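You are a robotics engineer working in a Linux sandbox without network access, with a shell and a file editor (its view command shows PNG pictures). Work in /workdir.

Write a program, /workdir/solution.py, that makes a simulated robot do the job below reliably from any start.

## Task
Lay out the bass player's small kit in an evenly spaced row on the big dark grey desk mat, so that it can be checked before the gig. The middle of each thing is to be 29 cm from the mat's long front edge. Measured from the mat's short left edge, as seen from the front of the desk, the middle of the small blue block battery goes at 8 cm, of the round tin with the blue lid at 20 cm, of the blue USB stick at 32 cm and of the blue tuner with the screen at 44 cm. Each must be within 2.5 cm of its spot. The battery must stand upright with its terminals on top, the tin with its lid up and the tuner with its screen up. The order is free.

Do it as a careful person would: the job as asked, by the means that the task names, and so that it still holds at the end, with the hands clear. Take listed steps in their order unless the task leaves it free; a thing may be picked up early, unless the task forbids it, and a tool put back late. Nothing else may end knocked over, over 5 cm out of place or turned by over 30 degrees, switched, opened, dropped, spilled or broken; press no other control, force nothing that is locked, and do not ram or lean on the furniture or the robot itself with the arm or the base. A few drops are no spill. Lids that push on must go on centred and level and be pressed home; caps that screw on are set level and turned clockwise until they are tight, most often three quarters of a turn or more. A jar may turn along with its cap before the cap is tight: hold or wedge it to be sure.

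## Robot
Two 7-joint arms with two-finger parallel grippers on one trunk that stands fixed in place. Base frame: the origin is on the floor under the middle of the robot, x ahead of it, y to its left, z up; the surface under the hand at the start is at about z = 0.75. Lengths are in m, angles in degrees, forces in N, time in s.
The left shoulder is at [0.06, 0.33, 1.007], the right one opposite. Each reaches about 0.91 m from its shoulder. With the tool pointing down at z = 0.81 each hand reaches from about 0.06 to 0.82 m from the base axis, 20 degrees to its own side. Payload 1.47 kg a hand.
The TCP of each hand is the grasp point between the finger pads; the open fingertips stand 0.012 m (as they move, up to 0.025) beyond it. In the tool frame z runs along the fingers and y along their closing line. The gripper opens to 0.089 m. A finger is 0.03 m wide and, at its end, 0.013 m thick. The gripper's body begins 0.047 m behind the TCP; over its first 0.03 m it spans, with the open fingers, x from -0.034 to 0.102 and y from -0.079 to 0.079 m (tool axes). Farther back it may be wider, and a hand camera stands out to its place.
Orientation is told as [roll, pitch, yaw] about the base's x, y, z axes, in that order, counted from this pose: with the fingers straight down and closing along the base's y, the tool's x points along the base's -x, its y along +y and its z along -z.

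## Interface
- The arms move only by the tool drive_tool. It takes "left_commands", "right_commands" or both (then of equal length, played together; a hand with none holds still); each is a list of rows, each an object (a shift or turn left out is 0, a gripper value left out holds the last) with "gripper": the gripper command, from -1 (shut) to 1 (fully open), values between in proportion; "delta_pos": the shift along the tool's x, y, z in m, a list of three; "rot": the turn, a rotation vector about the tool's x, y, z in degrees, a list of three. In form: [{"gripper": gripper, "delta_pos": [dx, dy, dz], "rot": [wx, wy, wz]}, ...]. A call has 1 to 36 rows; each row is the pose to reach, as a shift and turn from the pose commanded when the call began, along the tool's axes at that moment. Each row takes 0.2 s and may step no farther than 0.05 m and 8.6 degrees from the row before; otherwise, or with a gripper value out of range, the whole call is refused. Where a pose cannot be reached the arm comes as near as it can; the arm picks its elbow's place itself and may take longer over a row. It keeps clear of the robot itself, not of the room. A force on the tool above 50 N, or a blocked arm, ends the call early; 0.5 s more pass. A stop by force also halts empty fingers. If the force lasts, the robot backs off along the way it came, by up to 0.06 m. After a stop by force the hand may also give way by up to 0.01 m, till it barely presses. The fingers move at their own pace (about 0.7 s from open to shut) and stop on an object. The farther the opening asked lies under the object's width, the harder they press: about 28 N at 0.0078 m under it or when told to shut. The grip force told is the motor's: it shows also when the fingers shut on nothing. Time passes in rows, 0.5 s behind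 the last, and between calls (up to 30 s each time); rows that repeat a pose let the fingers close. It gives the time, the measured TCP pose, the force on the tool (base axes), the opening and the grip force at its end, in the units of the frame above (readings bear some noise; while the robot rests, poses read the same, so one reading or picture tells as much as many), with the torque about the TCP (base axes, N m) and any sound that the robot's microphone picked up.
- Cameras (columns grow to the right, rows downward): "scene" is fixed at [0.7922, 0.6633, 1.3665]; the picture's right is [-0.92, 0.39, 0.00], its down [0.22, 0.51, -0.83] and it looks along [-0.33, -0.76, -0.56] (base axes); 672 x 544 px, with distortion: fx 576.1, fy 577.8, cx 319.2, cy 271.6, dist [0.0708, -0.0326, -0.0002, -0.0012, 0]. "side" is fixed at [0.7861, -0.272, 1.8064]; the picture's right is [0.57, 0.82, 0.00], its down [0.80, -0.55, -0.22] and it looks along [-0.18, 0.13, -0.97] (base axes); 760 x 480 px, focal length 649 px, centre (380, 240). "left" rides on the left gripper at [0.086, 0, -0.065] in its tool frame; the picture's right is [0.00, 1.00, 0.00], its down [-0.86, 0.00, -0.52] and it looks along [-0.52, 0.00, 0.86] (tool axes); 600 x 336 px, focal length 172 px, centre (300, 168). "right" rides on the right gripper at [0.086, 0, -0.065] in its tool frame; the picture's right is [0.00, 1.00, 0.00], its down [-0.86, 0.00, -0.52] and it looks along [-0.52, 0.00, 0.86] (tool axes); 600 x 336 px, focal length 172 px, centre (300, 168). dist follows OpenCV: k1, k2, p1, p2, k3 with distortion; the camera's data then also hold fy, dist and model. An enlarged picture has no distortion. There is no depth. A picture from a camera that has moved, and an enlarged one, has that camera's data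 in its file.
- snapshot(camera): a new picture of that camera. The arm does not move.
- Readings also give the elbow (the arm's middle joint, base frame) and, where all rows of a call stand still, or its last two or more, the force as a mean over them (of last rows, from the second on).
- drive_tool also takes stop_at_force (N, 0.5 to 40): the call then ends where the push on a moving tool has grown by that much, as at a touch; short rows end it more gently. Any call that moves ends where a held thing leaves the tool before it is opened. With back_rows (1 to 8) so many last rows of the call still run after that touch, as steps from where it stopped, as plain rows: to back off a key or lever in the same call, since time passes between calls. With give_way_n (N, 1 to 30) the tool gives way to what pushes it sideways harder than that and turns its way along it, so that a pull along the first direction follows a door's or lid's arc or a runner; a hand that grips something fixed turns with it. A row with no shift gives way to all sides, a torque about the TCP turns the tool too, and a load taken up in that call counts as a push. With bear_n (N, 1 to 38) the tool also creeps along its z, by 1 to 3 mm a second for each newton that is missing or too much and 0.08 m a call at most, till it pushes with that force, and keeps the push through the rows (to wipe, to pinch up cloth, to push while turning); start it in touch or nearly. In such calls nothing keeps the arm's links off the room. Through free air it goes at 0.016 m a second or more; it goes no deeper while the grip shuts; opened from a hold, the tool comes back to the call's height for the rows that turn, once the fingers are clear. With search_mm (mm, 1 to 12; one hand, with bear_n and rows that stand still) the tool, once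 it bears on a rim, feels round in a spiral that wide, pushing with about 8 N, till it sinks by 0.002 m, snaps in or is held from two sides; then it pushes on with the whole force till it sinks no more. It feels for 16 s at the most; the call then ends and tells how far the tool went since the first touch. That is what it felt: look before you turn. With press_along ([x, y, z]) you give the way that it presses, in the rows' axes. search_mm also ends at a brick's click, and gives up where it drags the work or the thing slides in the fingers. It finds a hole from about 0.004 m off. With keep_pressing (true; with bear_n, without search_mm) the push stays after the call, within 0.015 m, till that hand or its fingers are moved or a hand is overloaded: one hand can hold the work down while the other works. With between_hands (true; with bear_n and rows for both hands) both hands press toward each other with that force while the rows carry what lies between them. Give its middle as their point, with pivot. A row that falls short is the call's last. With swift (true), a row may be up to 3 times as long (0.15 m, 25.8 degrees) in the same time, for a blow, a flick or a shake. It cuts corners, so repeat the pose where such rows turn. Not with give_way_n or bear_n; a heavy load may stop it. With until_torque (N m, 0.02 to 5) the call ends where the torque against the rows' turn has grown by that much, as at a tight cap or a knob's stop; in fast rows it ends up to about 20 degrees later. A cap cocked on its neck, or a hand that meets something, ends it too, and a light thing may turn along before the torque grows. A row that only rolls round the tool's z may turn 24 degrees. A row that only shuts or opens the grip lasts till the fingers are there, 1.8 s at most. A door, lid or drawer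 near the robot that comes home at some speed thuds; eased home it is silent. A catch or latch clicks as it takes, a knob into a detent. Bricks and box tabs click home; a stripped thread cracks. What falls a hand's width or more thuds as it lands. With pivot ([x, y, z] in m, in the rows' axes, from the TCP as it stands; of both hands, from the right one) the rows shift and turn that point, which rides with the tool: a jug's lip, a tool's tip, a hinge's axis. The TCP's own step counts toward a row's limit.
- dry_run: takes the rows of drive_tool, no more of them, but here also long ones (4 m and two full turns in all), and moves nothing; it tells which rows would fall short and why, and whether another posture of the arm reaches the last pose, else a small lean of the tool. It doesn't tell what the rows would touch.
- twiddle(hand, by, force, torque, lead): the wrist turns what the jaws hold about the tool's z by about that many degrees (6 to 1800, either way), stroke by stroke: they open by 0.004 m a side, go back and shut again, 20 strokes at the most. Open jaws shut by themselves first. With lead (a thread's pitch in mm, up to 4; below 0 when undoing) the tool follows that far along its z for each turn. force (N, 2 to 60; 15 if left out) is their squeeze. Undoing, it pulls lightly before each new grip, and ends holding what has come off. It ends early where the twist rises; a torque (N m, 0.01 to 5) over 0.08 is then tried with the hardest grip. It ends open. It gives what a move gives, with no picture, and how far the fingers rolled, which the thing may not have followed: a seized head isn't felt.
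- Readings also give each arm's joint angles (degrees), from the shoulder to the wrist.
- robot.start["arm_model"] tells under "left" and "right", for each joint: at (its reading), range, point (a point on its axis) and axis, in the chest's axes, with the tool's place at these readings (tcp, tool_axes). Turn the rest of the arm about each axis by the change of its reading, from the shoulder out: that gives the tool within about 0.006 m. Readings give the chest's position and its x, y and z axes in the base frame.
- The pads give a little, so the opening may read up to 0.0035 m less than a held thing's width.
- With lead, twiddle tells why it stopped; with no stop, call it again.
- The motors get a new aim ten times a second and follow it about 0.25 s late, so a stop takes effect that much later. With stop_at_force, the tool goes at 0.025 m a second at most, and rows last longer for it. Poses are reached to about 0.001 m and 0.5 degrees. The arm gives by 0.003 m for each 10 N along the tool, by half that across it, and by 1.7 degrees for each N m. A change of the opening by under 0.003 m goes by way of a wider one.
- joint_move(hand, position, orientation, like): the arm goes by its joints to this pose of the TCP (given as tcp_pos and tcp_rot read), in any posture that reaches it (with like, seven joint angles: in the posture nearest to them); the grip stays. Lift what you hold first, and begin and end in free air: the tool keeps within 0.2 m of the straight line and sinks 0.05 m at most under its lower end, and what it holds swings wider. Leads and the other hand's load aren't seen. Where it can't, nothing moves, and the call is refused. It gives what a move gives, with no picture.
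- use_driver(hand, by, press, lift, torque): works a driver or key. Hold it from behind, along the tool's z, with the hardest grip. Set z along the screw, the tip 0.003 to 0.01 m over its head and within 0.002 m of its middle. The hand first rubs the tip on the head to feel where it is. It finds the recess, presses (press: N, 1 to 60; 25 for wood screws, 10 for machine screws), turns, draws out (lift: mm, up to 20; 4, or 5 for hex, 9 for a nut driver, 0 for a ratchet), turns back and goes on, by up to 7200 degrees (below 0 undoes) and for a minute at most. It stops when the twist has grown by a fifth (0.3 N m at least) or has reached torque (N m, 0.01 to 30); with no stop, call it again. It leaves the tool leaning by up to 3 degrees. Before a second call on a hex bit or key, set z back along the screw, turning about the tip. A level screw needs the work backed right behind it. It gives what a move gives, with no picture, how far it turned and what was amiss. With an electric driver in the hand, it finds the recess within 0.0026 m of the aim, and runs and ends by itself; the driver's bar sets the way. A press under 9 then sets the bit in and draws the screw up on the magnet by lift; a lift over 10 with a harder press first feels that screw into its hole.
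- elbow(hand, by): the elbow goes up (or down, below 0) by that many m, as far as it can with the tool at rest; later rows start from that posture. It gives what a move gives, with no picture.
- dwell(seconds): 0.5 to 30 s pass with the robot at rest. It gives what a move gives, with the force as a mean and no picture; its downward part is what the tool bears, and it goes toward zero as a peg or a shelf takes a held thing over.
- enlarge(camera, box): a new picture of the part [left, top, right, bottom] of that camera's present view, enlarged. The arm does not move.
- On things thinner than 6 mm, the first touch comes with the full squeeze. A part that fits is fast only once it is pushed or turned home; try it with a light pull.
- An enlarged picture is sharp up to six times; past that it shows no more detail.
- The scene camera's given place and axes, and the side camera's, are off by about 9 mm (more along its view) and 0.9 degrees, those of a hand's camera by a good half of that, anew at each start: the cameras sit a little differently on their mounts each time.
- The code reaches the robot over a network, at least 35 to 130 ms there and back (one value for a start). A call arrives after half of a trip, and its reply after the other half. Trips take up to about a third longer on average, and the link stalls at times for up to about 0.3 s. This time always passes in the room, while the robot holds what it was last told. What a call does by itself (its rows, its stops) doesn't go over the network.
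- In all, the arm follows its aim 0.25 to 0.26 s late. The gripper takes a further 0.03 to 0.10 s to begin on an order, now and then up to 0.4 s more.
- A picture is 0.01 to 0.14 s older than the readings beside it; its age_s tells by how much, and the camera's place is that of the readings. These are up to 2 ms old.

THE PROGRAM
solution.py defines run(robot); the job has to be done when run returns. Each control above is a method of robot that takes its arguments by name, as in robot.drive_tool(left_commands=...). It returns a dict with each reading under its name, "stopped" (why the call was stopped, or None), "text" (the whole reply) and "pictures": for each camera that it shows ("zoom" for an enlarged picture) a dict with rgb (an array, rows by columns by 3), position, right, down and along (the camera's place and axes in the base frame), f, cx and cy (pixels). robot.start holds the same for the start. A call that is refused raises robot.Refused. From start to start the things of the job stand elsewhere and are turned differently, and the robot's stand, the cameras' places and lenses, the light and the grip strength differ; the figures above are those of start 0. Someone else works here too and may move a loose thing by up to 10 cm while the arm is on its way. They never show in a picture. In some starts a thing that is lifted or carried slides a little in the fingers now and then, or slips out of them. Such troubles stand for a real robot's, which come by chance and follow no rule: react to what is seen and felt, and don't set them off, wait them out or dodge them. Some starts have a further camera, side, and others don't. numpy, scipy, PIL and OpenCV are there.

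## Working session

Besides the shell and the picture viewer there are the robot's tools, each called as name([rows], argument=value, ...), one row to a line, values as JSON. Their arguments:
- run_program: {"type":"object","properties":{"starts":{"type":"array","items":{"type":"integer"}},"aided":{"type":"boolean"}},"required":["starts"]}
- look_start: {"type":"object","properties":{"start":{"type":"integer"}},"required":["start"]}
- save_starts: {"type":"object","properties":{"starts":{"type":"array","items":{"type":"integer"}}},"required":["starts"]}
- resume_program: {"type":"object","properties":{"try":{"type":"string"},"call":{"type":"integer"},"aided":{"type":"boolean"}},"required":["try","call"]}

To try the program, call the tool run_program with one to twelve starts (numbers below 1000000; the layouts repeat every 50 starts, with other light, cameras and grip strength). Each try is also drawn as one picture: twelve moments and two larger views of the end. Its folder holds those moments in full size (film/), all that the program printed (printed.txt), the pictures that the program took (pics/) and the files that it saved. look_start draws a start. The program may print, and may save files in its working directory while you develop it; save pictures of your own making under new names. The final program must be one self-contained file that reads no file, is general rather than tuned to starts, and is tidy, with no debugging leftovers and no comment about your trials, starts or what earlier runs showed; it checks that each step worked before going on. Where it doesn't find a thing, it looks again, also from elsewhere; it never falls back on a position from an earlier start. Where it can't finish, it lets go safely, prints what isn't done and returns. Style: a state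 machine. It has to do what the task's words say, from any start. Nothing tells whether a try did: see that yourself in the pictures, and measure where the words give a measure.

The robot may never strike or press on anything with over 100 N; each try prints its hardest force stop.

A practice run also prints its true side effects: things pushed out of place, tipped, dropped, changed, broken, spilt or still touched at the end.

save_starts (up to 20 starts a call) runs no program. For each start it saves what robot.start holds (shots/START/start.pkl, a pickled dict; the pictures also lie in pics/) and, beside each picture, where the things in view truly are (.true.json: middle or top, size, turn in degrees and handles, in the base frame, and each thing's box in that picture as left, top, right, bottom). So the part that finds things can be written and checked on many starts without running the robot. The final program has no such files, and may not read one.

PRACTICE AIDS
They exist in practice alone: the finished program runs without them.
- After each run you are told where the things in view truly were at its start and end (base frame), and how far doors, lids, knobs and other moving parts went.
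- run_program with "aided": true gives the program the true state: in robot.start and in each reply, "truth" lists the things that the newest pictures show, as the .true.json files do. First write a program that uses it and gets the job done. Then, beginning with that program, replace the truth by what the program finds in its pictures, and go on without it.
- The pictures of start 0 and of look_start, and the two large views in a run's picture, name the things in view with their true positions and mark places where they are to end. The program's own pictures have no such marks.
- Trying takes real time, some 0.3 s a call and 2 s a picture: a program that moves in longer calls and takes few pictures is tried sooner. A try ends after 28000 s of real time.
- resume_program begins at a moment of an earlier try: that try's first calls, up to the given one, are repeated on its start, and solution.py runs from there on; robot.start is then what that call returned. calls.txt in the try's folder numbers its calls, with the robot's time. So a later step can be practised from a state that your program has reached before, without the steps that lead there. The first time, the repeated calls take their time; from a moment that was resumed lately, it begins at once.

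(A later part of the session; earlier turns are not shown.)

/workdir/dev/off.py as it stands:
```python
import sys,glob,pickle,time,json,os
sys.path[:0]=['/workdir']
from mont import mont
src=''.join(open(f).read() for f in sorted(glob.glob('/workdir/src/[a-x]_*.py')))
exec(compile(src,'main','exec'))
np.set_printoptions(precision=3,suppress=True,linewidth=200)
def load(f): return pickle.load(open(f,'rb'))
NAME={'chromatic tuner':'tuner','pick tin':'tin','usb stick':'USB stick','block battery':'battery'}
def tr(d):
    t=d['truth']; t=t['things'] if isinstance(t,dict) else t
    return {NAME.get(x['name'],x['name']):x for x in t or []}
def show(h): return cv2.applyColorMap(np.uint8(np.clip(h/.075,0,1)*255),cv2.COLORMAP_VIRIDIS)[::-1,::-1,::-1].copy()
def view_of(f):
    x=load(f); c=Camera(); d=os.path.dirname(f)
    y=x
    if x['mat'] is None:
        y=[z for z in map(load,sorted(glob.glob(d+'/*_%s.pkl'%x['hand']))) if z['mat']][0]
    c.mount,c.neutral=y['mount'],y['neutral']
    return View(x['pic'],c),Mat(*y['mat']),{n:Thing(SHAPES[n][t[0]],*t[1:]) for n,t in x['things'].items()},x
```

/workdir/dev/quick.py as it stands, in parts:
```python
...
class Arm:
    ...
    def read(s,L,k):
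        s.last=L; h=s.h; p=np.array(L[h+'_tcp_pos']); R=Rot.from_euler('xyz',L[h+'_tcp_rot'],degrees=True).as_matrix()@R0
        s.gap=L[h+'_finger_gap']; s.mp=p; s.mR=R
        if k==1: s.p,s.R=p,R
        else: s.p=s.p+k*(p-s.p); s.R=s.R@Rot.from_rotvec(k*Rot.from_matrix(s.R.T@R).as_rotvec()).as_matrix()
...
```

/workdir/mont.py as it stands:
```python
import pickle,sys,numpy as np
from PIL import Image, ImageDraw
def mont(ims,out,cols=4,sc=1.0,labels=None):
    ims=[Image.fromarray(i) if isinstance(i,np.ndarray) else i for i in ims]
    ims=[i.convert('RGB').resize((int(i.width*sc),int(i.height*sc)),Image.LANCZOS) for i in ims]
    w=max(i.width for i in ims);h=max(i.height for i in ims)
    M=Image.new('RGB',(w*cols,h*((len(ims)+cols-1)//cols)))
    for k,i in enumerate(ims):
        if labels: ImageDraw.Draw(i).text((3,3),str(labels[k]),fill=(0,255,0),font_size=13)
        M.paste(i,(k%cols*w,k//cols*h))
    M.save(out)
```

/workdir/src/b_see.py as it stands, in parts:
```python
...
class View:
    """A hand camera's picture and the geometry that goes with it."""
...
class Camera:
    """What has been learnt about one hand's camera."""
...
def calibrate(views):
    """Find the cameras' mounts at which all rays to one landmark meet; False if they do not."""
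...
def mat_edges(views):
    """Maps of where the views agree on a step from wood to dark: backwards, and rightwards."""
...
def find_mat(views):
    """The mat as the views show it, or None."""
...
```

```bash
cd /workdir && cat src/c_detail.py src/d_arm.py src/e_plan.py
```

```text
def blue_share(view, thing):
    """How much of the rim of a thing's top face is blue in a view; what is hidden counts as blue."""
    rim = thing.body + (replace(thing, shape=replace(thing.shape, stub=0)).outline(-0.003) - thing.body)
    rim = np.r_[rim, (rim + np.roll(rim, 1, 0)) / 2]
    blue, in_sight = view.sample(np.float32(view.blue_mask()), at_height(rim, thing.top)[None])
    return np.where(in_sight, blue, 1).mean()


def in_place(view, thing, others, mat, tolerance):
    """Whether a view shows the thing where it was last seen."""
    found = [fit for fit in candidates(view, thing.shape.kind, others, mat, thing.middle, 0.12)
             if fit.shape == thing.shape]
    if not found:       # glare or a finger may have spoilt its outline
        return blue_share(view, thing) > 0.65
    swing = 0 if thing.shape.round else np.radians(thing.shape.length / 4)
    return any(distance(fit.body, thing.body) + swing * abs(wrapped(fit.yaw - thing.yaw, 180)) < tolerance
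               for fit in found)


def stub_contrast(view, thing):
    """How much the place of a thing's stub differs from the ground on either side of it."""
    shape = thing.shape
    along = shape.length / 2 + shape.stub * np.linspace(0.3, 0.9, 5)[:, None]

    def colour(across):
        points = at_height(thing.place(along, across[None]), thing.base + 0.7 * shape.height)
        return np.array([view.sample(view.blueness, points)[0].mean(),
                         np.log(view.sample(view.grey, points)[0].mean() + 10)])

    half = shape.width / 2
    stub = colour(np.linspace(-0.5, 0.5, 9) * half)
    flanks = [colour(side * (half + np.linspace(0.003, 0.007, 5))) for side in (-1, 1)]
    return min(4 * abs(stub[0] - tint) + max(0, stub[1] - light) for tint, light in flanks)


def with_details(view, thing, before):
    """The thing with the end that its stub is at, and with whether it is the right way up."""
    shape = thing.shape
    if shape.stub:
        turned = replace(thing, yaw=thing.yaw + 180)
        evidence = stub_contrast(view, thing) - stub_contrast(view, turned)
        if before and before.shape == shape:
            evidence += 0.15 * heading(thing.yaw) @ heading(before.yaw)
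        return thing if evidence >= 0 else turned
    along, across = np.mgrid[-0.35:0.35:25j, -0.3:0.3:15j]
    face = at_height(thing.place(along * shape.length, across * shape.width), thing.top)
    blue = view.sample(np.float32(view.blue_mask()), face)[0].mean()
    # The tin's lid is mostly blue; a screen or terminals break up the blue of the others.
    return replace(thing, face_up=bool(blue > 0.5 if shape.round else blue < 0.95))


# ---------------------------------------------------------------------- arms
# A pose is [x, y, z, yaw, lean].  The fingers close at right angles to the yaw's
# heading, and a lean about that line raises the camera's side of the hand.

UPPER_ARM, FOREARM = 0.297, 0.351
FULL_GAP = 0.089
POINTING_DOWN = np.diag([-1.0, 1.0, -1.0])
CAMERA_PLACE = np.array([0.086, 0.0, -0.065])
CAMERA_AXES = np.array([[0.0, 1.0, 0.0], [-0.856, 0.0, -0.518], [-0.518, 0.0, 0.856]]).T
PICTURE_SIZE, PICTURE_FOCAL = np.array([600, 336]), 172
SAFE_Z = DESK_Z + CLUTTER_HEIGHT + 0.021    # the hand travels freely above this
MAX_TWIST = 145         # of the wrist, to either side of its middle
MIN_SLACK = 0.012
TOUCH_FORCE = 3.5


class Trouble(Exception):
    """A step did not go as commanded."""


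def tool_axes(yaw, lean):
    yaw, lean = np.broadcast_arrays(yaw, np.radians(lean))
    x = at_height(-heading(yaw) * np.cos(lean)[..., None], np.sin(lean))
    y = at_height(heading(yaw + 90), 0.0)
    return np.stack([x, y, np.cross(x, y)], -1)


def carried(poses, points):
    """Where points that ride with the tool are at each pose."""
    return poses[..., None, :3] + points @ np.swapaxes(tool_axes(poses[..., 3], poses[..., 4]), -1, -2)


def raised(poses, lift):
    return poses + np.multiply.outer(lift, [0, 0, 1, 0, 0])


def fingertip(gap):
    """How far the fingertips stand beyond the TCP; they swing on links 56 mm long."""
    return np.sqrt(0.056 ** 2 - ((gap - 0.017) / 2) ** 2) - 0.0307


def hand_outline(gap):
    """Points on the underside of the hand, in tool axes, with a margin under all but the fingers."""
    tip, half = fingertip(gap), gap / 2
    parts = [([-0.016, 0, 0.016], [half + 0.003, half + 0.013], tip),
             ([-0.016, 0, 0.016], [half + 0.018], tip - 0.02),
             ([-0.016, 0.016], [half + 0.025], tip - 0.04),
             ([-0.016, 0.016], [half + 0.031], tip - 0.055),
             ([-0.008, 0.008], [0.065, 0.085], -0.041),         # knuckles
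             ([-0.026, 0.026], [0.016, 0.05], -0.041),          # palm
             ([-0.056], [0.014, 0.04], -0.075),
             ([0.074, 0.104], [0.014, 0.04], -0.06),            # camera
             ([-0.065, 0.065], [0.02, 0.05], -0.13)]            # wrist
    return np.array([[x, side * y, z] for xs, ys, z in parts for x in xs for y in ys for side in (-1, 1)])


def clear_of_desk(pose):
    """The pose, raised until the whole hand is above everything on the desk."""
    return raised(pose, max(0.0, SAFE_Z - carried(pose, hand_outline(0.02))[:, 2].min()))


class Arm:
    """One arm with its gripper and its camera."""

    def __init__(self, robot, side):
        self.robot, self.side = robot, side
        self.sign = 1 if side == "left" else -1
        self.shoulder = np.array([0.06, 0.33 * self.sign, 1.007])
        self.camera = Camera()
        self.position, self.axes = np.zeros(3), POINTING_DOWN
        self.parked = False
        self.note(robot.start)

    def note(self, reply, trust=1.0):
        """Take in the readings, drawing the commanded pose towards the measured one."""
        turn = Rotation.from_euler("xyz", reply[f"{self.side}_tcp_rot"], degrees=True)
        error = Rotation.from_matrix(self.axes.T @ turn.as_matrix() @ POINTING_DOWN).as_rotvec()
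        self.axes = self.axes @ Rotation.from_rotvec(trust * error).as_matrix()
        self.position = self.position + trust * (reply[f"{self.side}_tcp_pos"] - self.position)
        self.gap = reply[f"{self.side}_finger_gap"]
        self.squeeze = reply[f"{self.side}_grip_force"]
        self.joints = np.array(reply[f"{self.side}_joint angles"])

    def bearing(self, points):
        """Direction of points from the shoulder."""
        return np.degrees(np.arctan2(points[..., 1] - self.shoulder[1], points[..., 0] - self.shoulder[0]))

    def twist(self, poses):
        """How far poses turn the wrist from its middle, at which the camera faces the shoulder."""
        return wrapped(poses[..., 3] - self.bearing(poses) - 180)

    def wrist(self, poses):
        """The way from the shoulder to the wrist, along the tool and across it."""
        along = tool_axes(poses[..., 3], poses[..., 4])[..., 2]
        way = poses[..., :3] - 0.247 * along - self.shoulder
        axial = (way * along).sum(-1)
        return axial, distance(way, axial[..., None] * along) - 0.076

    def slack(self, poses):
        """How much farther the arm could stretch at the poses."""
        return UPPER_ARM + FOREARM - np.hypot(*self.wrist(poses))

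    def bend(self, poses):
        """Roughly the wrist's bend at the poses; a straight wrist steers badly."""
        axial, radial = self.wrist(poses)
        span = np.hypot(axial, radial)
        forearm = np.arccos(np.clip((FOREARM ** 2 + span ** 2 - UPPER_ARM ** 2) / (2 * FOREARM * span), -1, 1))
        return np.degrees(np.arctan2(radial, axial) - forearm) - 12

    def unwound(self, pose):
        """The pose with the one yaw, of all that mean the same, that the wrist can turn to."""
        return np.array([*pose[:3], self.bearing(pose) + 180 + self.twist(pose), pose[4]])

    @property
    def pose(self):
        yaw = np.degrees(np.arctan2(-self.axes[0, 1], self.axes[1, 1]))
        by_joint = self.bearing(self.position) + 180 + self.sign * self.joints[6]
        lean = np.degrees(np.arcsin(self.axes[2, 0]))
        return np.array([*self.position, by_joint + wrapped(yaw - by_joint), lean])

    def path(self, poses, step, turn):
        """Evenly spaced poses from the present one through the given ones."""
        path = [self.pose]
        for pose in map(self.unwound, poses):
            change = pose - path[-1]
            count = max(1, int(np.ceil(max(distance(change[:3], 0) / step, np.hypot(*change[3:]) / turn))))
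            path.extend(np.linspace(path[-1], pose, count + 1)[1:])
        return path[1:]

    def commands(self, path, gap=None):
        grip = {} if gap is None else {"gripper": float(np.clip(2 * gap / FULL_GAP - 1, -1, 1))}
        rows = [{"delta_pos": ((pose[:3] - self.position) @ self.axes).tolist(),
                 "rot": Rotation.from_matrix(self.axes.T @ tool_axes(*pose[3:])).as_rotvec(degrees=True).tolist(),
                 **grip} for pose in path]
        return {f"{self.side}_commands": rows}

    def can_follow(self, poses):
        return "fall short" not in self.robot.dry_run(**self.commands(self.path(poses, 0.5, 60)))["text"]

    def follow(self, poses, step=0.04, gap=None, **options):
        """Move through the poses; returns whether a move with stop_at_force was stopped."""
        self.parked = False
        path = self.path(poses, step, 7.5)
        for first in range(0, len(path), 22):
            part = path[first:first + 22]
            reply = self.robot.drive_tool(**self.commands(part + part[-1:], gap), **options)
            missed = distance(reply[f"{self.side}_tcp_pos"], part[-1][:3]) > 0.012
            if reply["stopped"] or missed or "bear_n" in options:
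                self.note(reply)
            else:
                self.position, self.axes = part[-1][:3], tool_axes(*part[-1][3:])
                self.note(reply, trust=0.3)
            if reply["stopped"] and "stop_at_force" in options:
                return True
            if reply["stopped"] or missed:
                raise Trouble(reply["stopped"] or f"the {self.side} hand fell short")
        return False

    def feel_down(self, pose, step=0.01):
        """Go down to the pose, stopping at a touch; returns whether there was one."""
        return self.follow([pose], step, stop_at_force=TOUCH_FORCE)

    def set_gap(self, gap):
        self.note(self.robot.drive_tool(**self.commands([self.pose] * 4, gap)), trust=0.3)

    def rise(self):
        """Go straight up out of the clutter."""
        pose = clear_of_desk(self.pose)
        if pose[2] > self.position[2] + 0.005:
            self.follow([pose], 0.02)

    def within_reach(self, pose):
        """The pose, drawn in towards the shoulder as far as it has to be."""
        pose = np.array(pose, float)
        while self.slack(pose) < MIN_SLACK + 0.005:
            pose[:2] -= 0.005 * heading(self.bearing(pose))
        return pose

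    def view_from(self, xy, height, yaw=None, lean=15):
        """Bring the camera to a height above a place on the desk, or as near as it comes."""
        yaw = self.bearing(xy) + 180 if yaw is None else yaw
        position = at_height(xy, DESK_Z + height) - tool_axes(yaw, lean) @ CAMERA_PLACE
        pose = self.within_reach([*position, yaw, lean])
        pose[3] = self.bearing(pose) + 180 + np.clip(self.twist(pose), -MAX_TWIST, MAX_TWIST)
        self.rise()
        self.follow([self.within_reach(pose)], gap=FULL_GAP)

    def snapshot(self):
        return View(self.robot.snapshot(camera=self.side)["pictures"][self.side], self.camera)

    def close_up(self, point, zoom):
        """An enlarged picture round a point."""
        local = ((point - self.position) @ self.axes - CAMERA_PLACE) @ CAMERA_AXES
        half = PICTURE_SIZE / (2 * zoom)
        middle = np.clip(PICTURE_SIZE / 2 + PICTURE_FOCAL * local[:2] / local[2], half, PICTURE_SIZE - half)
        box = np.rint(np.r_[middle - half, middle + half]).astype(int).tolist()
        return View(self.robot.enlarge(camera=self.side, box=box)["pictures"]["zoom"], self.camera)

    def park(self):
        """Withdraw to the side, out of the other arm's way, and take up the elbow-up posture."""
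        if self.parked:
            return
        self.rise()
        if self.position[2] < 0.98:
            self.follow([self.within_reach(raised(self.pose, 1.0 - self.position[2]))])
        place = np.array([0.52, 0.62 * self.sign, 1.05])
        bearing = self.bearing(place)
        try:
            self.note(self.robot.joint_move(hand=self.side, position=place.tolist(),
                                            orientation=[0, 0, float(wrapped(bearing + 180))],
                                            like=[float(-self.sign * bearing), 20, 0, 90, 0, 70, 0]))
        except self.robot.Refused:
            pass
        if distance(self.position, place) > 0.02:
            self.follow([np.array([*place, bearing + 180, 0])])
        self.parked = True


# ------------------------------------------------------------------ planning
# Costs are rough measures of risk; setting a thing down on the way costs STOPOVER.

STOPOVER = 2.0
SQUEEZE = 0.012         # the gap is commanded this far under a thing's width
LEANS = (0, 10, 20, 30)


@dataclass(frozen=True)
class Stance:
    """How the hand stands to a resting thing that it grips."""
    shape: Shape
    width: float    # between the pads
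    turn: float     # the hand's yaw less the thing's
    lean: float
    ahead: float    # of the TCP from the thing's middle, along the hand's heading
    above: float    # of the TCP from the surface

    def poses(self, middles, yaws, bases):
        yaws = np.asarray(yaws) + self.turn
        x, y = np.moveaxis(middles + self.ahead * heading(yaws), -1, 0)
        return np.stack(np.broadcast_arrays(x, y, bases + self.above, yaws, self.lean), -1)

    def load(self):
        """Points all over the thing's top and bottom, in tool axes."""
        rim = Thing(self.shape, -heading(-self.turn) * self.shape.stub / 2, -self.turn, 0).outline()
        rim = np.r_[rim, (rim + np.roll(rim, 1, 0)) / 2]
        spread = np.concatenate([rim, rim[::3] / 2, [[0, 0]]])
        points = np.r_[at_height(spread, 0.0), at_height(rim[::3], self.shape.height)]
        return (points - [self.ahead, 0, self.above]) @ tool_axes(0, self.lean)


@dataclass(frozen=True)
class Grip:
    pick: Stance
    put: Stance
    cost: float


def stance_on(shape, turn, lean, clearance):
    """The stance with the fingertips at a clearance and the pads' hold centred on the thing."""
    width = shape.length if turn % 180 else shape.width
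    pad = np.mgrid[-0.015:0.015:31j, 0:0:1j, -0.04:0:41j].reshape(3, -1).T + [0, 0, fingertip(width)]
    pad = pad @ tool_axes(0, lean).T
    above = clearance - pad[:, 2].min()
    return Stance(shape, width, turn, lean, -pad[pad[:, 2] + above < shape.height, 0].mean(), above)


def plain_grips(shape):
    """Grips that set a thing down the way it was picked up."""
    clearance = min(0.008, shape.height / 6)
    clearances = {clearance: 0, clearance + MAT_THICKNESS: 0.02 / shape.height}
    if shape == STANDING_BATTERY:
        turns, clearances = {0: 0, 90: 0.4}, {clearance: 0, 0.028: 0.8}
    else:
        turns = {0: 0}
    for turn, lean, clearance in itertools.product(turns, LEANS, clearances):
        stance = stance_on(shape, turn, lean, clearance)
        yield Grip(stance, stance, turns[turn] + clearances[clearance] + (lean / 28) ** 3)


def righting_grips(shape):
    """Grips that come at a toppled battery from its terminals and stand it up by a quarter turn."""
    for turn, lean in ((0, 50), (0, 44), (180, -38)):
        pick = stance_on(shape, turn, lean, 0.002)
        side = np.sign(lean)
        pick = replace(pick, ahead=pick.ahead + side * 0.006)
        put = Stance(STANDING_BATTERY, pick.width, 0 if pick.width == STANDING_BATTERY.width else 90,
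                     lean - side * 90, ahead=-side * (pick.above - shape.height / 2),
                     above=side * pick.ahead + (shape.length + shape.stub) / 2)
        yield Grip(pick, put, 0 if side > 0 else 1)


def grips_for(shape):
    return [*plain_grips(shape), *(righting_grips(shape) if shape.toppled else [])]


@dataclass
class Move:
    """One trip of a thing in one hand; without a grip, the thing is slid along the desk."""
    arm: Arm
    grip: Grip
    start: np.ndarray
    end: np.ndarray
    result: Thing       # how the thing is expected to rest afterwards
    strain: float       # cost of getting hold of it
    gaps: tuple = (0.0, 0.0)    # to come down with, and to let go with


class Planner:
    """Chooses how to move one thing, among the clutter and the other things."""
    LAYER = 0.005

    def __init__(self, arms, mat, heights, mishaps):
        self.arms, self.mat, self.heights, self.mishaps = arms, mat, heights, mishaps
        self.layers = []
        for level in np.arange(0, CLUTTER_HEIGHT + 2 * self.LAYER, self.LAYER):
            free = np.uint8(heights < level + 1e-4)
            outside, inside = (cv2.distanceTransform(m, cv2.DIST_L2, 5) for m in (free, 1 - free))
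            self.layers.append(CELL * (outside - inside))
        self.layers = np.array(self.layers)

    def room(self, points):
        """How far a set of points (the last but one axis) is from anything as high as they are."""
        layer = np.floor((points[..., 2] - DESK_Z - 0.001) / self.LAYER).astype(int)
        room = self.layers[(np.clip(layer, 0, len(self.layers) - 1), *cell_of(points[..., :2]))]
        return np.where(layer < 0, -1, room).min(-1)

    def crowding(self, poses, gap):
        """Cost of the room that the hand has at the poses."""
        room = self.room(carried(poses, hand_outline(gap)))
        cost = np.maximum(0.012 / np.maximum(room, 0.002) - 0.4, 0) + 1000 * np.maximum(0.002 - room, 0)
        return np.where(room > -0.004, cost, np.inf)

    def effort(self, arm, poses):
        """Cost for an arm of coming down to the poses."""
        slack = np.minimum(arm.slack(poses), arm.slack(raised(poses, 0.09)))
        twist = abs(arm.twist(poses)) / MAX_TWIST
        cost = 0.3 * twist ** 2 + 10 * np.maximum(0.04 - slack, 0) + 0.15 * np.maximum(10 - arm.bend(poses), 0)
        for culprit, pose in self.mishaps:
            cost = cost + 2.0 * ((culprit is arm) & (distance(poses[..., :2], pose[:2]) < 0.02)
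                                 & (abs(wrapped(poses[..., 3] - pose[3])) < 20) & (poses[..., 4] == pose[4]))
        return np.where((slack > MIN_SLACK) & (twist < 1), cost, np.inf)

    def rate(self, stance, middles, yaws):
        """The hand's poses for a thing at these places and yaws, and their costs for each arm."""
        poses = stance.poses(middles, yaws, self.mat.surface(middles))
        crowding = self.crowding(poses, stance.width)
        return poses, np.array([crowding + self.effort(arm, poses) for arm in self.arms])

    def gap_at(self, stance, pose):
        spare = self.room(carried(pose, hand_outline(stance.width)))
        return min(FULL_GAP, stance.width + 2 * np.clip(0.55 * spare, 0.003, 0.011))

    def stopovers(self, shape):
        """Free, level places where the thing could wait."""
        places = GRID[::12, ::12].reshape(-1, 2)
        margin = shape.radius + 0.01
        room = self.room(at_height(places, self.mat.surface(places) + 0.002)[:, None])
        return places[(room > margin) & (abs(self.mat.inset(places)) > margin)
                      & (self.mat.from_front(places) > margin)]

    def carry(self, thing, spot):
        """The first trip of the cheapest way to bring a thing to its spot, or None."""
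        places = np.r_[[spot], self.stopovers(thing.shape)][:, None]
        yaws = self.mat.yaw + np.arange(0, 360, 15)
        shapes = {thing.shape} | {grip.put.shape for grip in grips_for(thing.shape)}
        grips = {shape: grips_for(shape) for shape in shapes}
        stances = {stance for grip in itertools.chain(*grips.values()) for stance in (grip.pick, grip.put)}
        rated = {stance: self.rate(stance, places, yaws) for stance in stances}
        askew = 0.4 * abs(heading(yaws - self.mat.yaw)[:, 1])

        # The cost of finishing from each place and yaw, with up to two more trips.
        onward = {shape: np.full((len(places), len(yaws)), np.inf) for shape in shapes}
        for shape in shapes:
            footprint = np.array([Thing(shape, spot, yaw, 0).outline() for yaw in yaws])
            fits = self.room(at_height(footprint, self.mat.surface(spot) + 0.002)) > 0.003
            onward[shape][0] = np.where(fits & (not shape.toppled), askew, np.inf)
        for shape, grip in [(shape, grip) for shape in shapes for grip in grips[shape]] * 2:
            rest = (rated[grip.put][1] + onward[grip.put.shape]).min((1, 2))
            costs = (rated[grip.pick][1] + rest[:, None, None]).min(0) + grip.cost + STOPOVER
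            for turn in self.symmetries(grip):
                onward[shape][1:] = np.minimum(onward[shape], np.roll(costs, -turn // 15, 1))[1:]

        detour = 2 * (distance(places, thing.middle) + distance(places, spot))
        best, move = np.inf, None
        for grip in grips[thing.shape]:
            starts, strains = self.rate(grip.pick, thing.middle, thing.yaw + self.symmetries(grip))
            ends, end_costs = rated[grip.put]
            for (a, s), strain in np.ndenumerate(strains):
                arm = self.arms[a]
                costs = (strain + grip.cost + end_costs[a] + onward[grip.put.shape] + detour
                         + 0.002 * abs(arm.twist(ends) - arm.twist(starts[s])))
                p, y = np.unravel_index(costs.argmin(), costs.shape)
                if costs[p, y] < best:
                    best, shape = costs[p, y], grip.put.shape
                    yaw = yaws[y] - self.symmetries(grip)[s]
                    result = Thing(shape, places[p, 0] - heading(yaw) * shape.stub / 2, yaw,
                                   self.mat.surface(places[p, 0]))
                    move = Move(arm, grip, starts[s], ends[p, y], result, strain,
                                (self.gap_at(grip.pick, starts[s]), self.gap_at(grip.put, ends[p, y])))
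        return move

    @staticmethod
    def symmetries(grip):
        """The turns of the thing that make no difference to the grip."""
        period = 360 if grip.pick != grip.put else 15 if grip.pick.shape.round else 180
        return np.arange(0, 360, period)

    def slide(self, thing):
        """A short slide under the shut fingertips that makes room to grip a flat thing, or None."""
        if thing.shape.height > 1.5 * thing.shape.width:
            return None
        shifts = np.concatenate([length * heading(np.arange(0, 360, 15)) for length in (0.02, 0.035, 0.05)])
        course = thing.outline() + np.linspace(0, 1, 6)[:, None, None, None] * shifts[:, None]
        room = self.room(at_height(course, thing.base + 0.002))
        free = (room.min(0) >= np.minimum(room[0], 0.004)) & (self.mat.from_front(course[-1]).min(-1) > 0)
        gripping = np.min([self.rate(grip.pick, (thing.middle + shifts)[:, None],
                                     thing.yaw + self.symmetries(grip))[1].min((0, 2)) + grip.cost
                           for grip in plain_grips(thing.shape)], 0)
        best, move = np.inf, None
        for arm, yaw, lean in itertools.product(self.arms, range(0, 360, 15), LEANS):
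            stance = stance_on(replace(thing.shape, width=0.0, height=0.002), 0, lean, 0)
            start = stance.poses(thing.body, yaw, thing.top)
            ends = start + np.pad(shifts, ((0, 0), (0, 3)))
            strain = self.crowding(start, 0) + self.effort(arm, start) + (lean / 20) ** 2
            costs = (strain + self.crowding(ends, 0) + self.effort(arm, ends) + gripping
                     + np.where(free, 15 * distance(shifts, 0), np.inf))
            i = costs.argmin()
            if costs[i] < best:
                best = costs[i]
                move = Move(arm, None, start, ends[i], replace(thing, body=thing.body + shifts[i]), 2.5 + best)
        return move

    def route(self, move, start, end):
        """Poses that carry the thing from start to end, round what is in the way or else over it."""
        start, end = move.arm.unwound(start), move.arm.unwound(end)
        points = np.r_[hand_outline(move.grip.pick.width), move.grip.pick.load()]
        heights = DESK_Z + cv2.dilate(self.heights, disc(0.008 / CELL))
        count = 2 + int(max(distance(start[:2], end[:2]) / 0.02, np.hypot(*(end - start)[3:]) / 7))
        share = np.linspace(0, 1, count)
        sideways = heading(np.degrees(np.arctan2(*(end - start)[1::-1])) + 90)
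        best, route = np.inf, None
        for peak, swerve in itertools.product((0.2, 0.35, 0.5, 0.65, 0.8), np.arange(-0.12, 0.13, 0.015)):
            poses = np.linspace(start, end, count)
            poses[:, :2] += np.outer(np.interp(share, [0, peak, 1], [0, swerve, 0]), sideways)
            swept = carried(poses, points)
            overlap = heights[cell_of(swept[..., :2])] - swept[..., 2]
            needed = np.maximum(overlap.max(1) + 0.015, 0.03)
            apart = distance(poses[:, None, :2], poses[:, :2])
            poses = raised(poses, (needed - 0.8 * np.maximum(apart - 0.025, 0)).max(1))
            cost = (distance(poses[1:, :2], poses[:-1, :2]).sum() + 200 * np.maximum(overlap - 0.005, 0).mean()
                    + 5 * needed.mean() + 100 * max(0, MIN_SLACK - move.arm.slack(poses).min()))
            if cost < best:
                best, route = cost, poses
        return route
```

```bash
cd /workdir && cat src/f_job.py; cat /tmp/sv.py; cat runs/011_start7/log.txt; ls runs/011_start7
```

```text
# --------------------------------------------------------- the state machine

# Survey viewpoints: the camera's place and height over the desk, the wrist's twist, the lean.
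SURVEY = {"left": [(0.52, 0.40, 0.32, 70, 20), (0.68, 0.32, 0.33, -30, 20), (0.55, 0.20, 0.36, -10, 30),
                   (0.72, 0.14, 0.28, 30, 20), (0.60, 0.06, 0.26, -60, 0), (0.42, 0.06, 0.31, 135, 10)],
          "right": [(0.56, -0.48, 0.32, 80, 15), (0.70, -0.32, 0.30, 20, 20), (0.46, -0.22, 0.30, 110, 5),
                    (0.70, -0.10, 0.28, -10, 25), (0.57, 0.02, 0.26, -70, 5), (0.44, -0.02, 0.33, -130, 10)]}
LOOK_HEIGHT = 0.235
EASY = 2.5              # a thing that is harder than this to get hold of waits for the others
MAX_LOOKS = 16          # per thing
MAX_TROUBLES = 20


class State(Enum):
    SURVEY = auto()
    CHOOSE = auto()
    LOOK = auto()
    SEARCH = auto()
    REACH = auto()
    GRASP = auto()
    CARRY = auto()
    SET_DOWN = auto()
    SLIDE = auto()
    RECOVER = auto()
    REVIEW = auto()
    FINISH = auto()
    END = auto()


class Job:
    """Each state is the method of that name; it returns the state that follows."""

    def __init__(self, robot):
        self.robot = robot
        self.arms = [Arm(robot, "left"), Arm(robot, "right")]
        self.arm = self.arms[0]     # the one at work
        self.mat = self.clutter = None
        self.things = {}            # by kind
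        self.kind = None            # the thing being worked on
        self.fresh = False          # whether the arm at work has just seen it from above
        self.doubted = False        # whether it seemed to have moved, though a closer look found it had not
        self.move = None
        self.holding = False
        self.mishaps = []           # (arm, pose) at which a step has failed
        self.looks = Counter()
        self.reviews = 0
        self.troubles = 0

    def run(self):
        state = State.SURVEY
        while state is not State.END:
            try:
                state = getattr(self, state.name.lower())()
            except (Trouble, self.robot.Refused) as trouble:
                print(f"{state.name}: {trouble}")
                self.troubles += 1
                if state is State.FINISH or self.troubles > MAX_TROUBLES + 2:
                    break
                state = State.RECOVER
        self.report()

    # ---- states

    def survey(self):
        """Calibrate the cameras, measure the mat, find the things and map the clutter."""
        for arm in self.arms:
            arm.park()
        views, mat, things = [], None, {}
        for shift in ([0, 0], [-0.04, 0.07], [-0.02, -0.07]):
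            for arm in self.arms:
                self.use(arm)
                for x, y, height, twist, lean in SURVEY[arm.side]:
                    place = np.add([x, y], shift)
                    arm.view_from(place, height, arm.bearing(place) + 180 + twist, lean)
                    views.append(arm.snapshot())
            mat = find_mat(views) if calibrate(views) else None
            if mat:
                learn_neutral(views, mat)
                things = find_in_survey(views, mat)
                if len(things) == len(SHAPES):
                    break
        if not mat:
            return State.FINISH
        self.mat, self.things, self.clutter = mat, things, Clutter(mat)
        for view in views:
            self.clutter.add(view, things.values())
        return State.CHOOSE

    def choose(self):
        """Take the thing with the farthest spot next, unless it is hemmed in by the others."""
        waiting = [kind for kind in FROM_LEFT
                   if kind in self.things and not self.placed(kind, CLOSE_ENOUGH) and self.looks[kind] < MAX_LOOKS]
        if not waiting:
            return State.REVIEW
        options = []
        for kind in sorted(waiting, key=lambda kind: not (kind == self.kind and self.fresh)):
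            planner = self.planner(kind)
            move = planner.carry(self.things[kind], self.mat.spot(kind))
            if move and move.strain < EASY:
                options = [(kind, move)]
                break
            options += [(kind, option) for option in (move, planner.slide(self.things[kind])) if option]
        if not options:
            # A fresh look, from another side each time, may show room where the map has none.
            kind = min(waiting, key=self.looks.get)
            self.take_up(kind, self.nearest_arm(self.things[kind].middle), None)
            return State.LOOK
        kind, move = min(options, key=lambda option: option[1].strain)
        ready = self.fresh and kind == self.kind and move.arm is self.arm
        self.take_up(kind, move.arm, move)
        return State.REACH if ready else State.LOOK

    def look(self):
        """Measure the thing from straight above."""
        before = self.things[self.kind]
        self.looks[self.kind] += 1
        yaw = self.move.start[3] if self.move else self.arm.pose[3] if self.fresh else None
        self.move, self.fresh = None, False
        self.arm.view_from(before.middle, LOOK_HEIGHT, yaw)
        wide = self.arm.snapshot()
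        self.observe(wide, 0.15)
        thing = self.things[self.kind]
        if not self.observe(self.arm.close_up(at_height(thing.middle, thing.top), 2.5), 0.06):
            return State.SEARCH
        self.clutter.add(wide, self.things.values())
        shift = distance(self.things[self.kind].middle, before.middle)
        self.fresh, self.doubted = shift < 0.035, self.doubted and shift < 0.003
        return State.CHOOSE if self.fresh or self.looks[self.kind] >= MAX_LOOKS else State.LOOK

    def search(self):
        """The thing is not where it was: look round that place from higher up, ever farther out."""
        last = self.things[self.kind].middle
        for shift in [np.zeros(2), *(0.1 * heading([180, 90, 0, 270])), *(0.22 * heading([90, 180, 270]))]:
            place = np.clip(last + shift, [0.38, -0.55], [0.72, 0.55])
            self.use(self.nearest_arm(place) if distance(shift, 0) > 0.15 else self.arm)
            self.arm.view_from(place, 0.33, lean=20)
            if self.observe(self.arm.snapshot(), 0.2 + distance(shift, 0)):
                self.use(self.nearest_arm(self.things[self.kind].middle))
                return State.LOOK if self.looks[self.kind] < MAX_LOOKS else State.CHOOSE
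        del self.things[self.kind]
        return State.CHOOSE

    def reach(self):
        """Come down to just above the thing, and make sure that it is still there."""
        arm, move, thing = self.arm, self.move, self.things[self.kind]
        if not arm.can_follow([clear_of_desk(move.start), move.start, clear_of_desk(move.end), move.end]):
            self.mishaps += [(arm, move.start), (arm, move.end)]
            raise Trouble(f"the {arm.side} arm cannot make the move planned for the {self.kind}")
        arm.follow([clear_of_desk(move.start)], gap=move.gaps[0])
        if arm.feel_down(raised(move.start, 0.015 + (thing.shape.height if move.grip else 0))):
            self.mishaps.append((arm, move.start))
            raise Trouble(f"the hand met something above the {self.kind}")
        if not move.grip:
            return State.SLIDE
        view = arm.close_up(at_height(thing.middle, thing.top), 1.5)
        if in_place(view, thing, self.others(), self.mat, 0.004) or (self.doubted and blue_share(view, thing) > 0.3):
            self.doubted = False
            return State.GRASP
        self.doubted = True
        return State.LOOK

    def grasp(self):
        arm, move = self.arm, self.move
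        if arm.feel_down(move.start):
            if arm.position[2] > move.start[2] + 0.003:
                self.mishaps.append((arm, move.start))
                raise Trouble(f"a finger met something at the {self.kind}")
            arm.follow([raised(arm.pose, 0.0015)])
        arm.set_gap(max(0.0, move.grip.pick.width - SQUEEZE))
        if not self.well_held():
            self.mishaps.append((arm, move.start))
            raise Trouble(f"the fingers did not close on the {self.kind} as they should")
        self.holding = True
        return State.CARRY

    def carry(self):
        route = self.planner(self.kind).route(self.move, self.arm.pose, self.move.end)
        for poses, step in ((route[:1], 0.015), (route[1:], 0.03)):
            self.arm.follow(poses, step)
            if not self.well_held():
                raise Trouble(f"the {self.kind} has slipped")
        return State.SET_DOWN

    def set_down(self):
        """Lower the thing until it bears, let go and go on to check how it stands."""
        arm, move = self.arm, self.move
        if not arm.feel_down(raised(move.end, 0.012)):
            arm.feel_down(raised(move.end, -0.008), step=0.003)
        arm.set_gap(move.gaps[1])
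        self.holding = False
        self.things[self.kind] = move.result
        self.move, self.fresh, self.mishaps = None, True, []
        return State.LOOK

    def slide(self):
        """Press the shut fingertips lightly on the thing and draw it into the open."""
        arm, move = self.arm, self.move
        if not arm.feel_down(raised(move.start, -0.005), step=0.003) or arm.position[2] > move.start[2] + 0.006:
            raise Trouble(f"the fingertips did not come to rest on the {self.kind}")
        down = -arm.axes[2]
        arm.follow([arm.pose + move.end - move.start], 0.004, bear_n=5, press_along=down.tolist())
        self.things[self.kind] = move.result
        self.move, self.fresh = None, True
        return State.LOOK

    def recover(self):
        """Get the hand free and empty, then look afresh."""
        arm, move = self.arm, self.move
        if self.holding and self.well_held() and move.end is not move.start:
            self.move = replace(move, end=move.start, result=self.things[self.kind], gaps=move.gaps[:1] * 2)
            return State.CARRY
        if self.holding:
            self.holding = False
            self.things[self.kind] = replace(self.things[self.kind], body=arm.position[:2].copy())
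            if arm.gap > move.grip.pick.width - SQUEEZE + 0.003:
                arm.feel_down(raised(arm.pose, min(move.start[2], move.end[2]) - arm.position[2]), step=0.004)
        if move and move.grip:
            arm.set_gap(min(move.gaps))
        self.move, self.fresh = None, False
        if self.troubles > MAX_TROUBLES:
            return State.FINISH
        arm.park()
        if not self.mat:
            return State.SURVEY
        if self.kind not in self.things or self.looks[self.kind] >= MAX_LOOKS:
            return State.CHOOSE
        return State.LOOK

    def review(self):
        """Go over the whole row once more; whatever has changed gets a closer look."""
        self.reviews += 1
        if self.reviews > 4:
            return State.FINISH
        middle = np.mean([self.mat.spot(kind) for kind in FROM_LEFT], 0)
        self.use(self.nearest_arm(middle))
        self.arm.view_from(middle, 0.33, self.mat.yaw + 180, lean=20)
        for self.kind, thing in self.things.items():
            view = self.arm.close_up(at_height(thing.middle, thing.top), 3)
            if self.looks[self.kind] < MAX_LOOKS and not in_place(view, thing, self.others(), self.mat, 0.008):
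                self.take_up(self.kind, self.arm, None)
                return State.LOOK
        return State.FINISH

    def finish(self):
        for arm in self.arms:
            arm.park()
        return State.END

    # ---- helpers

    def use(self, arm):
        """Make an arm the one at work, with the other one out of its way."""
        if arm is not self.arm:
            self.arm.park()
            self.arm = arm

    def take_up(self, kind, arm, move):
        self.move, self.fresh = None, False
        self.use(arm)
        self.kind, self.move = kind, move

    def nearest_arm(self, xy):
        return min(self.arms, key=lambda arm: distance(arm.shoulder[:2], xy) - 0.1 * (arm is self.arm))

    def others(self, kind=None):
        return [thing for other, thing in self.things.items() if other != (kind or self.kind)]

    def planner(self, kind):
        return Planner(self.arms, self.mat, self.clutter.heights(self.others(kind)), self.mishaps)

    def well_held(self):
        return abs(self.arm.gap - self.move.grip.pick.width) < 0.0035 and self.arm.squeeze > 5

    def placed(self, kind, tolerance):
        thing = self.things[kind]
        return not thing.shape.toppled and distance(thing.middle, self.mat.spot(kind)) < tolerance

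    def observe(self, view, within):
        """Find the thing at work in a view, and any other that has left its place there."""
        seen = False
        for kind in SHAPES:
            before = self.things.get(kind)
            if not before or (kind != self.kind and blue_share(view, before) > 0.5):
                continue
            found = candidates(view, kind, self.others(kind), self.mat, before.middle, within)
            if found:
                best = min(found, key=lambda fit: fit.misfit + 2 * distance(fit.middle, before.middle))
                self.things[kind] = with_details(view, best, before)
                seen |= kind == self.kind
        return seen

    def report(self):
        if not self.mat:
            print("Not done: the mat could not be measured.")
            return
        for kind in FROM_LEFT:
            thing = self.things.get(kind)
            if not thing:
                print(f"Not done: the {kind} was not found.")
            elif not self.placed(kind, 0.6 * TOLERANCE):
                print(f"Not done: the {kind} is not standing on its spot.")
            elif not thing.face_up:
                print(f"Not done: the {kind} is on its spot, but seems to be upside down.")
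            else:
                print(f"The {kind} is {100 * self.mat.from_left(thing.middle):.1f} cm from the mat's left edge"
                      f" and {100 * self.mat.from_front(thing.middle):.1f} cm from its front edge.")


def run(robot):
    Job(robot).run()
exec(open('/workdir/dev/off.py').read())
d=sys.argv[1]
ims=[load(f)['pic']['rgb'] for f in sorted(glob.glob(d+'/*_survey_*.pkl'))][:12]
ims.append(cv2.imread(d+'/map.png')[:336,60:660,::-1].copy())
mont(ims,'v/a.png',3,1.0)
SURVEY None left
    joint l 3.8 0 [0.5203, 0.6206, 1.0504] [   0    0 -148] F [-0.8, -0.9, 0.5] gap 0.0889 0.0 [-30  13  -3  87   1  80   0]   
    joint r 7.3 0 [0.5202, -0.6201, 1.0498] [  0   0 148] F [0.4, 1.3, -0.1] gap 0.0888 0.1 [-32  13   0  87   0  80   0]   
    drive l 9.7 9 [0.5043, 0.341, 0.9781] [   0   20 -102] F [0.1, 0.3, -0.3] gap 0.0889 0.1 [-13  -7  20 124 -20  62  95]   
   pic 0
    drive l 13.6 16 [0.6291, 0.3493, 0.9892] [  0  20 149] F [-0.3, 0.0, 0.2] gap 0.0889 0.2 [-12   7   7 111  16  47 -46]   
   pic 1
    drive l 15.4 6 [0.5111, 0.2161, 1.0123] [  0  30 155] F [0.0, -0.8, 0.0] gap 0.0889 0.1 [ -8 -22  19 141  25  33 -31]   
   pic 2
    drive l 17.5 7 [0.6617, 0.1259, 0.9381] [   0   20 -166] F [0.9, -0.3, 0.0] gap 0.0889 0.2 [ -6  26  33  97 -34  50  56]   
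   pic 3
    drive l 21.2 15 [0.595, 0.1467, 0.9447] [ 0  0 94] F [-0.2, 0.9, -0.4] gap 0.0889 0.1 [-28  32  59  95 -29  70 -49]   
   pic 4
    drive l 26.5 23 [0.4502, 0.0068, 0.9767] [   0    9 -104] F [0.4, -0.2, -0.1] gap 0.0889 0.1 [  3  13  44 102 -17  74 128]   
    drive l 27.8 4 [0.43, -0.0133, 0.9802] [  0  10 -82] F [0.5, 0.0, 1.1] gap 0.0889 0.0 [  7  17  45  98 -17  80 154]   
   pic 5
    joint l 31.7 0 [0.5191, 0.6205, 1.0502] [   0    0 -148] F [-0.1, 0.4, -0.7] gap 0.0889 0.0 [-33  13   0  88   0  80   0]   
    drive r 35.1 14 [0.5298, -0.5398, 0.9861] [   0   15 -117] F [-0.2, -0.3, -0.3] gap 0.0888 0.0 [-36   8   6 104  15  69 -99]   
   pic 6
    drive r 37.1 7 [0.6451, -0.3372, 0.9564] [   0   20 -159] F [-0.3, 0.1, -0.4] gap 0.0888 0.0 [-15  11  13 112   9  40 -30]   
   pic 7
    drive r 41.0 16 [0.5071, -0.2867, 0.9793] [  0   5 -55] F [-0.2, 0.5, 0.5] gap 0.0888 0.1 [ -17   -2   20  117    5   68 -124]   
   pic 8
    drive r 45.1 17 [0.6501, -0.1074, 0.9348] [   0   25 -170] F [0.4, -0.1, -0.7] gap 0.0888 0.1 [ 10  18  12 109 -17  30  24]   
   pic 9
    drive r 47.4 8 [0.5017, 0.0653, 0.938] [  0   5 144] F [0.4, 0.6, 0.2] gap 0.0888 0.0 [ 34  25  12  90 -11  66  85]   
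   pic 10
    drive r 49.9 9 [0.4432, 0.0535, 1.0012] [ 0 10 89] F [0.1, 0.0, -0.4] gap 0.0888 0.0 [ 43  20   6  85  -8  84 141]   
   pic 11
    joint r 64.9 0 [0.5204, -0.6205, 1.0504] [  0   0 148] F [-0.2, 0.2, -0.4] gap 0.0888 0.0 [-30  13  -3  87   1  80   0]   
    drive l 67.2 9 [0.4803, 0.4094, 0.9799] [  0  20 -92] F [-0.6, 0.1, 0.6] gap 0.0889 0.0 [-21 -10  19 127 -19  62  95]   
   pic 12
    drive l 71.4 17 [0.5867, 0.4156, 0.9887] [  0  20 156] F [-0.4, 0.4, -0.1] gap 0.0889 0.0 [-10   1  -3 118  16  46 -46]   
   pic 13
    drive l 73.3 6 [0.4714, 0.2821, 1.0133] [  0  30 163] F [-0.7, 0.6, -0.7] gap 0.0889 0.1 [ -4 -32   9 149  20  35 -27]   
   pic 14
    drive l 75.3 7 [0.6246, 0.1905, 0.9379] [   0   20 -161] F [-0.3, 0.0, -0.1] gap 0.0889 0.1 [-16  15  36 111 -31  44  57]   
   pic 15
    drive l 79.0 15 [0.5473, 0.2161, 0.945] [ 0  0 98] F [-1.2, 0.0, 0.2] gap 0.0889 0.1 [-44  13  61 112 -13  62 -59]   
   pic 16
    drive l 84.3 23 [0.4147, 0.077, 0.9771] [  0   9 -99] F [-0.1, -1.2, -0.4] gap 0.0889 0.0 [-52 -34  78 117  26  75  95]   
    drive l 85.7 4 [0.3962, 0.0581, 0.982] [  0  10 -77] F [0.5, 0.0, 0.0] gap 0.0889 0.1 [-56 -39  80 113  30  83 116]   
   pic 17
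    joint l 88.9 0 [0.5202, 0.62, 1.0501] [   0    0 -148] F [-0.5, 0.5, 0.5] gap 0.0889 0.1 [-33  13   1  88   0  80   0]   
    drive r 92.5 15 [0.4967, -0.4709, 0.984] [   0   15 -110] F [0.0, -0.4, 1.1] gap 0.0888 0.1 [ -26   -2    1  117   16   67 -102]   
   pic 18
    drive r 95.3 7 [0.6036, -0.2778, 0.9592] [   0   20 -152] F [0.2, 0.3, 0.4] gap 0.0888 0.0 [-11   4  14 120  12  39 -33]   
   pic 19
    drive r 99.2 16 [0.4779, -0.2055, 0.975] [  0   5 -43] F [-0.2, -0.2, -0.4] gap 0.0888 0.1 [  -6   -5   20  120    6   67 -125]   
   pic 20
    drive r 104.3 18 [0.6113, -0.0437, 0.9341] [   0   25 -163] F [-0.6, 0.4, 0.4] gap 0.0888 0.1 [ 15  16  14 111 -18  29  25]   
   pic 21
    drive r 106.6 8 [0.4605, 0.1285, 0.939] [  0   5 152] F [0.6, -0.7, -0.4] gap 0.0888 0.1 [ 40  28  14  85 -13  68  85]   
   pic 22
    drive r 109.0 9 [0.3897, 0.1217, 1.0] [ 0 10 98] F [-0.5, -0.7, -0.6] gap 0.0888 0.2 [ 51  24   8  80  -9  85 141]   
   pic 23
    joint r 142.8 0 [0.5193, -0.6206, 1.05] [  0   0 148] F [0.9, -0.5, -0.1] gap 0.0888 0.0 [-28  13  -5  87   1  80  -1]   
    drive l 145.4 10 [0.4794, 0.2754, 0.976] [   0   20 -110] F [0.7, -1.5, -0.1] gap 0.0889 0.0 [-17 -12  32 129 -15  61  92]   
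   pic 24
    drive l 149.2 16 [0.6132, 0.2865, 0.991] [  0  20 142] F [0.2, 0.0, 0.2] gap 0.0889 0.0 [ -9   4  10 113  15  47 -46]   
   pic 25
    drive l 151.1 6 [0.4926, 0.1509, 1.0101] [  0  30 147] F [-0.4, 0.2, -0.1] gap 0.0889 0.2 [  0 -21  20 141  25  32 -30]   
   pic 26
    drive l 153.3 7 [0.6406, 0.0591, 0.941] [   0   20 -172] F [-0.3, 0.6, 0.4] gap 0.0889 0.1 [  2  26  32  95 -34  50  56]   
   pic 27
    drive l 156.9 15 [0.5854, 0.076, 0.9471] [ 0  0 87] F [-0.7, -1.0, 0.1] gap 0.0889 0.0 [-17  35  56  89 -30  73 -49]   
   pic 28
    drive l 162.2 23 [0.4224, -0.0641, 0.9783] [   0    9 -112] F [0.0, 0.9, 0.2] gap 0.0889 0.1 [ 17  20  40  94 -20  76 130]   
    drive l 163.6 4 [0.4012, -0.0841, 0.9822] [  0  10 -90] F [-0.1, 0.4, -0.1] gap 0.0889 0.1 [ 23  23  37  88 -19  82 153]   
   pic 29
    joint l 167.4 0 [0.5195, 0.6204, 1.0499] [   0    0 -148] F [-0.1, -0.1, -0.3] gap 0.0889 0.1 [-33  13   1  88   0  80   0]   
    drive r 170.6 13 [0.5027, -0.6041, 0.985] [   0   15 -124] F [-0.1, 0.1, -0.2] gap 0.0888 0.1 [ -36    9   -1  104   16   68 -100]   
   pic 30
    drive r 172.7 7 [0.6239, -0.4046, 0.9577] [   0   20 -165] F [0.5, -0.3, 0.1] gap 0.0888 0.1 [-17   8   8 116  11  39 -32]   
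   pic 31
    drive r 176.4 15 [0.4746, -0.3623, 0.9766] [  0   5 -64] F [-0.4, 0.2, -0.4] gap 0.0888 0.0 [ -24   -9   17  124    7   67 -127]   
   pic 32
    drive r 180.5 17 [0.6295, -0.1734, 0.9345] [   0   25 -175] F [0.5, -0.1, -0.3] gap 0.0888 0.1 [ -2  11  19 118 -18  28  26]   
   pic 33
    drive r 182.8 8 [0.4894, 0.0039, 0.9338] [  0   5 140] F [0.3, 0.2, 0.8] gap 0.0888 0.0 [ 19  16  23 103 -13  62  88]   
   pic 34
    drive r 185.2 9 [0.4283, -0.0172, 1.0015] [ 0 10 84] F [0.3, 1.1, 0.2] gap 0.0888 0.1 [ 26   8  19 101  -9  80 144]   
   pic 35
FINISH None right
    joint r 219.0 0 [0.5204, -0.6202, 1.0499] [  0   0 148] F [-0.2, 0.1, 0.6] gap 0.0888 0.1 [-29  13  -4  87   1  80  -1]   
00_survey_left.pkl
01_survey_left.pkl
02_survey_left.pkl
03_survey_left.pkl
04_survey_left.pkl
05_survey_left.pkl
06_survey_right.pkl
07_survey_right.pkl
08_survey_right.pkl
09_survey_right.pkl
10_survey_right.pkl
11_survey_right.pkl
12_survey_left.pkl
13_survey_left.pkl
14_survey_left.pkl
15_survey_left.pkl
16_survey_left.pkl
17_survey_left.pkl
18_survey_right.pkl
19_survey_right.pkl
20_survey_right.pkl
21_survey_right.pkl
22_survey_right.pkl
23_survey_right.pkl
24_survey_left.pkl
25_survey_left.pkl
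26_survey_left.pkl
27_survey_left.pkl
28_survey_left.pkl
29_survey_left.pkl
30_survey_right.pkl
31_survey_right.pkl
32_survey_right.pkl
33_survey_right.pkl
34_survey_right.pkl
35_survey_right.pkl
calls.txt
film
film.png
log.txt
pics
printed.txt
solution.py
```

```bash
cd /workdir && cat > /tmp/t7.py <<'EOF'
exec(open('/workdir/dev/off.py').read())
d=sys.argv[1]
cams={'left':Camera(),'right':Camera()}
X=[load(f) for f in sorted(glob.glob(d+'/*_survey_*.pkl'))][:12]
V=[View(x['pic'],cams[x['hand']]) for x in X]
t=time.time(); print(calibrate(V),time.time()-t,[c.mount for c in cams.values()])
print(find_mat(V))
print({k:v['centre'] for k,v in tr(X[9]).items()})
f,l=mat_edges(V)
e=np.uint8(np.clip(np.dstack([f,l,0*f])*1500,0,255))[::-1,::-1]
mont([x['pic']['rgb'] for x in X]+[e[:336,60:660].copy()],'v/a.png',3,1.0)
EOF
python /tmp/t7.py runs/011_start7
```

```text
False 10.169695138931274 [array([ 0.003,  0.005, -0.006,  0.   , -0.008,  0.011]), array([-0.   , -0.004, -0.008, -0.003,  0.007, -0.001])]
Mat(corner=array([0.34 , 0.034]), yaw=np.float64(-1.2087706752506966))Traceback (most recent call last):
  File "/tmp/t7.py", line 8, in <module>
    print({k:v['centre'] for k,v in tr(X[9]).items()})
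             ~^^^^^^^^^^
KeyError: 'centre'
```

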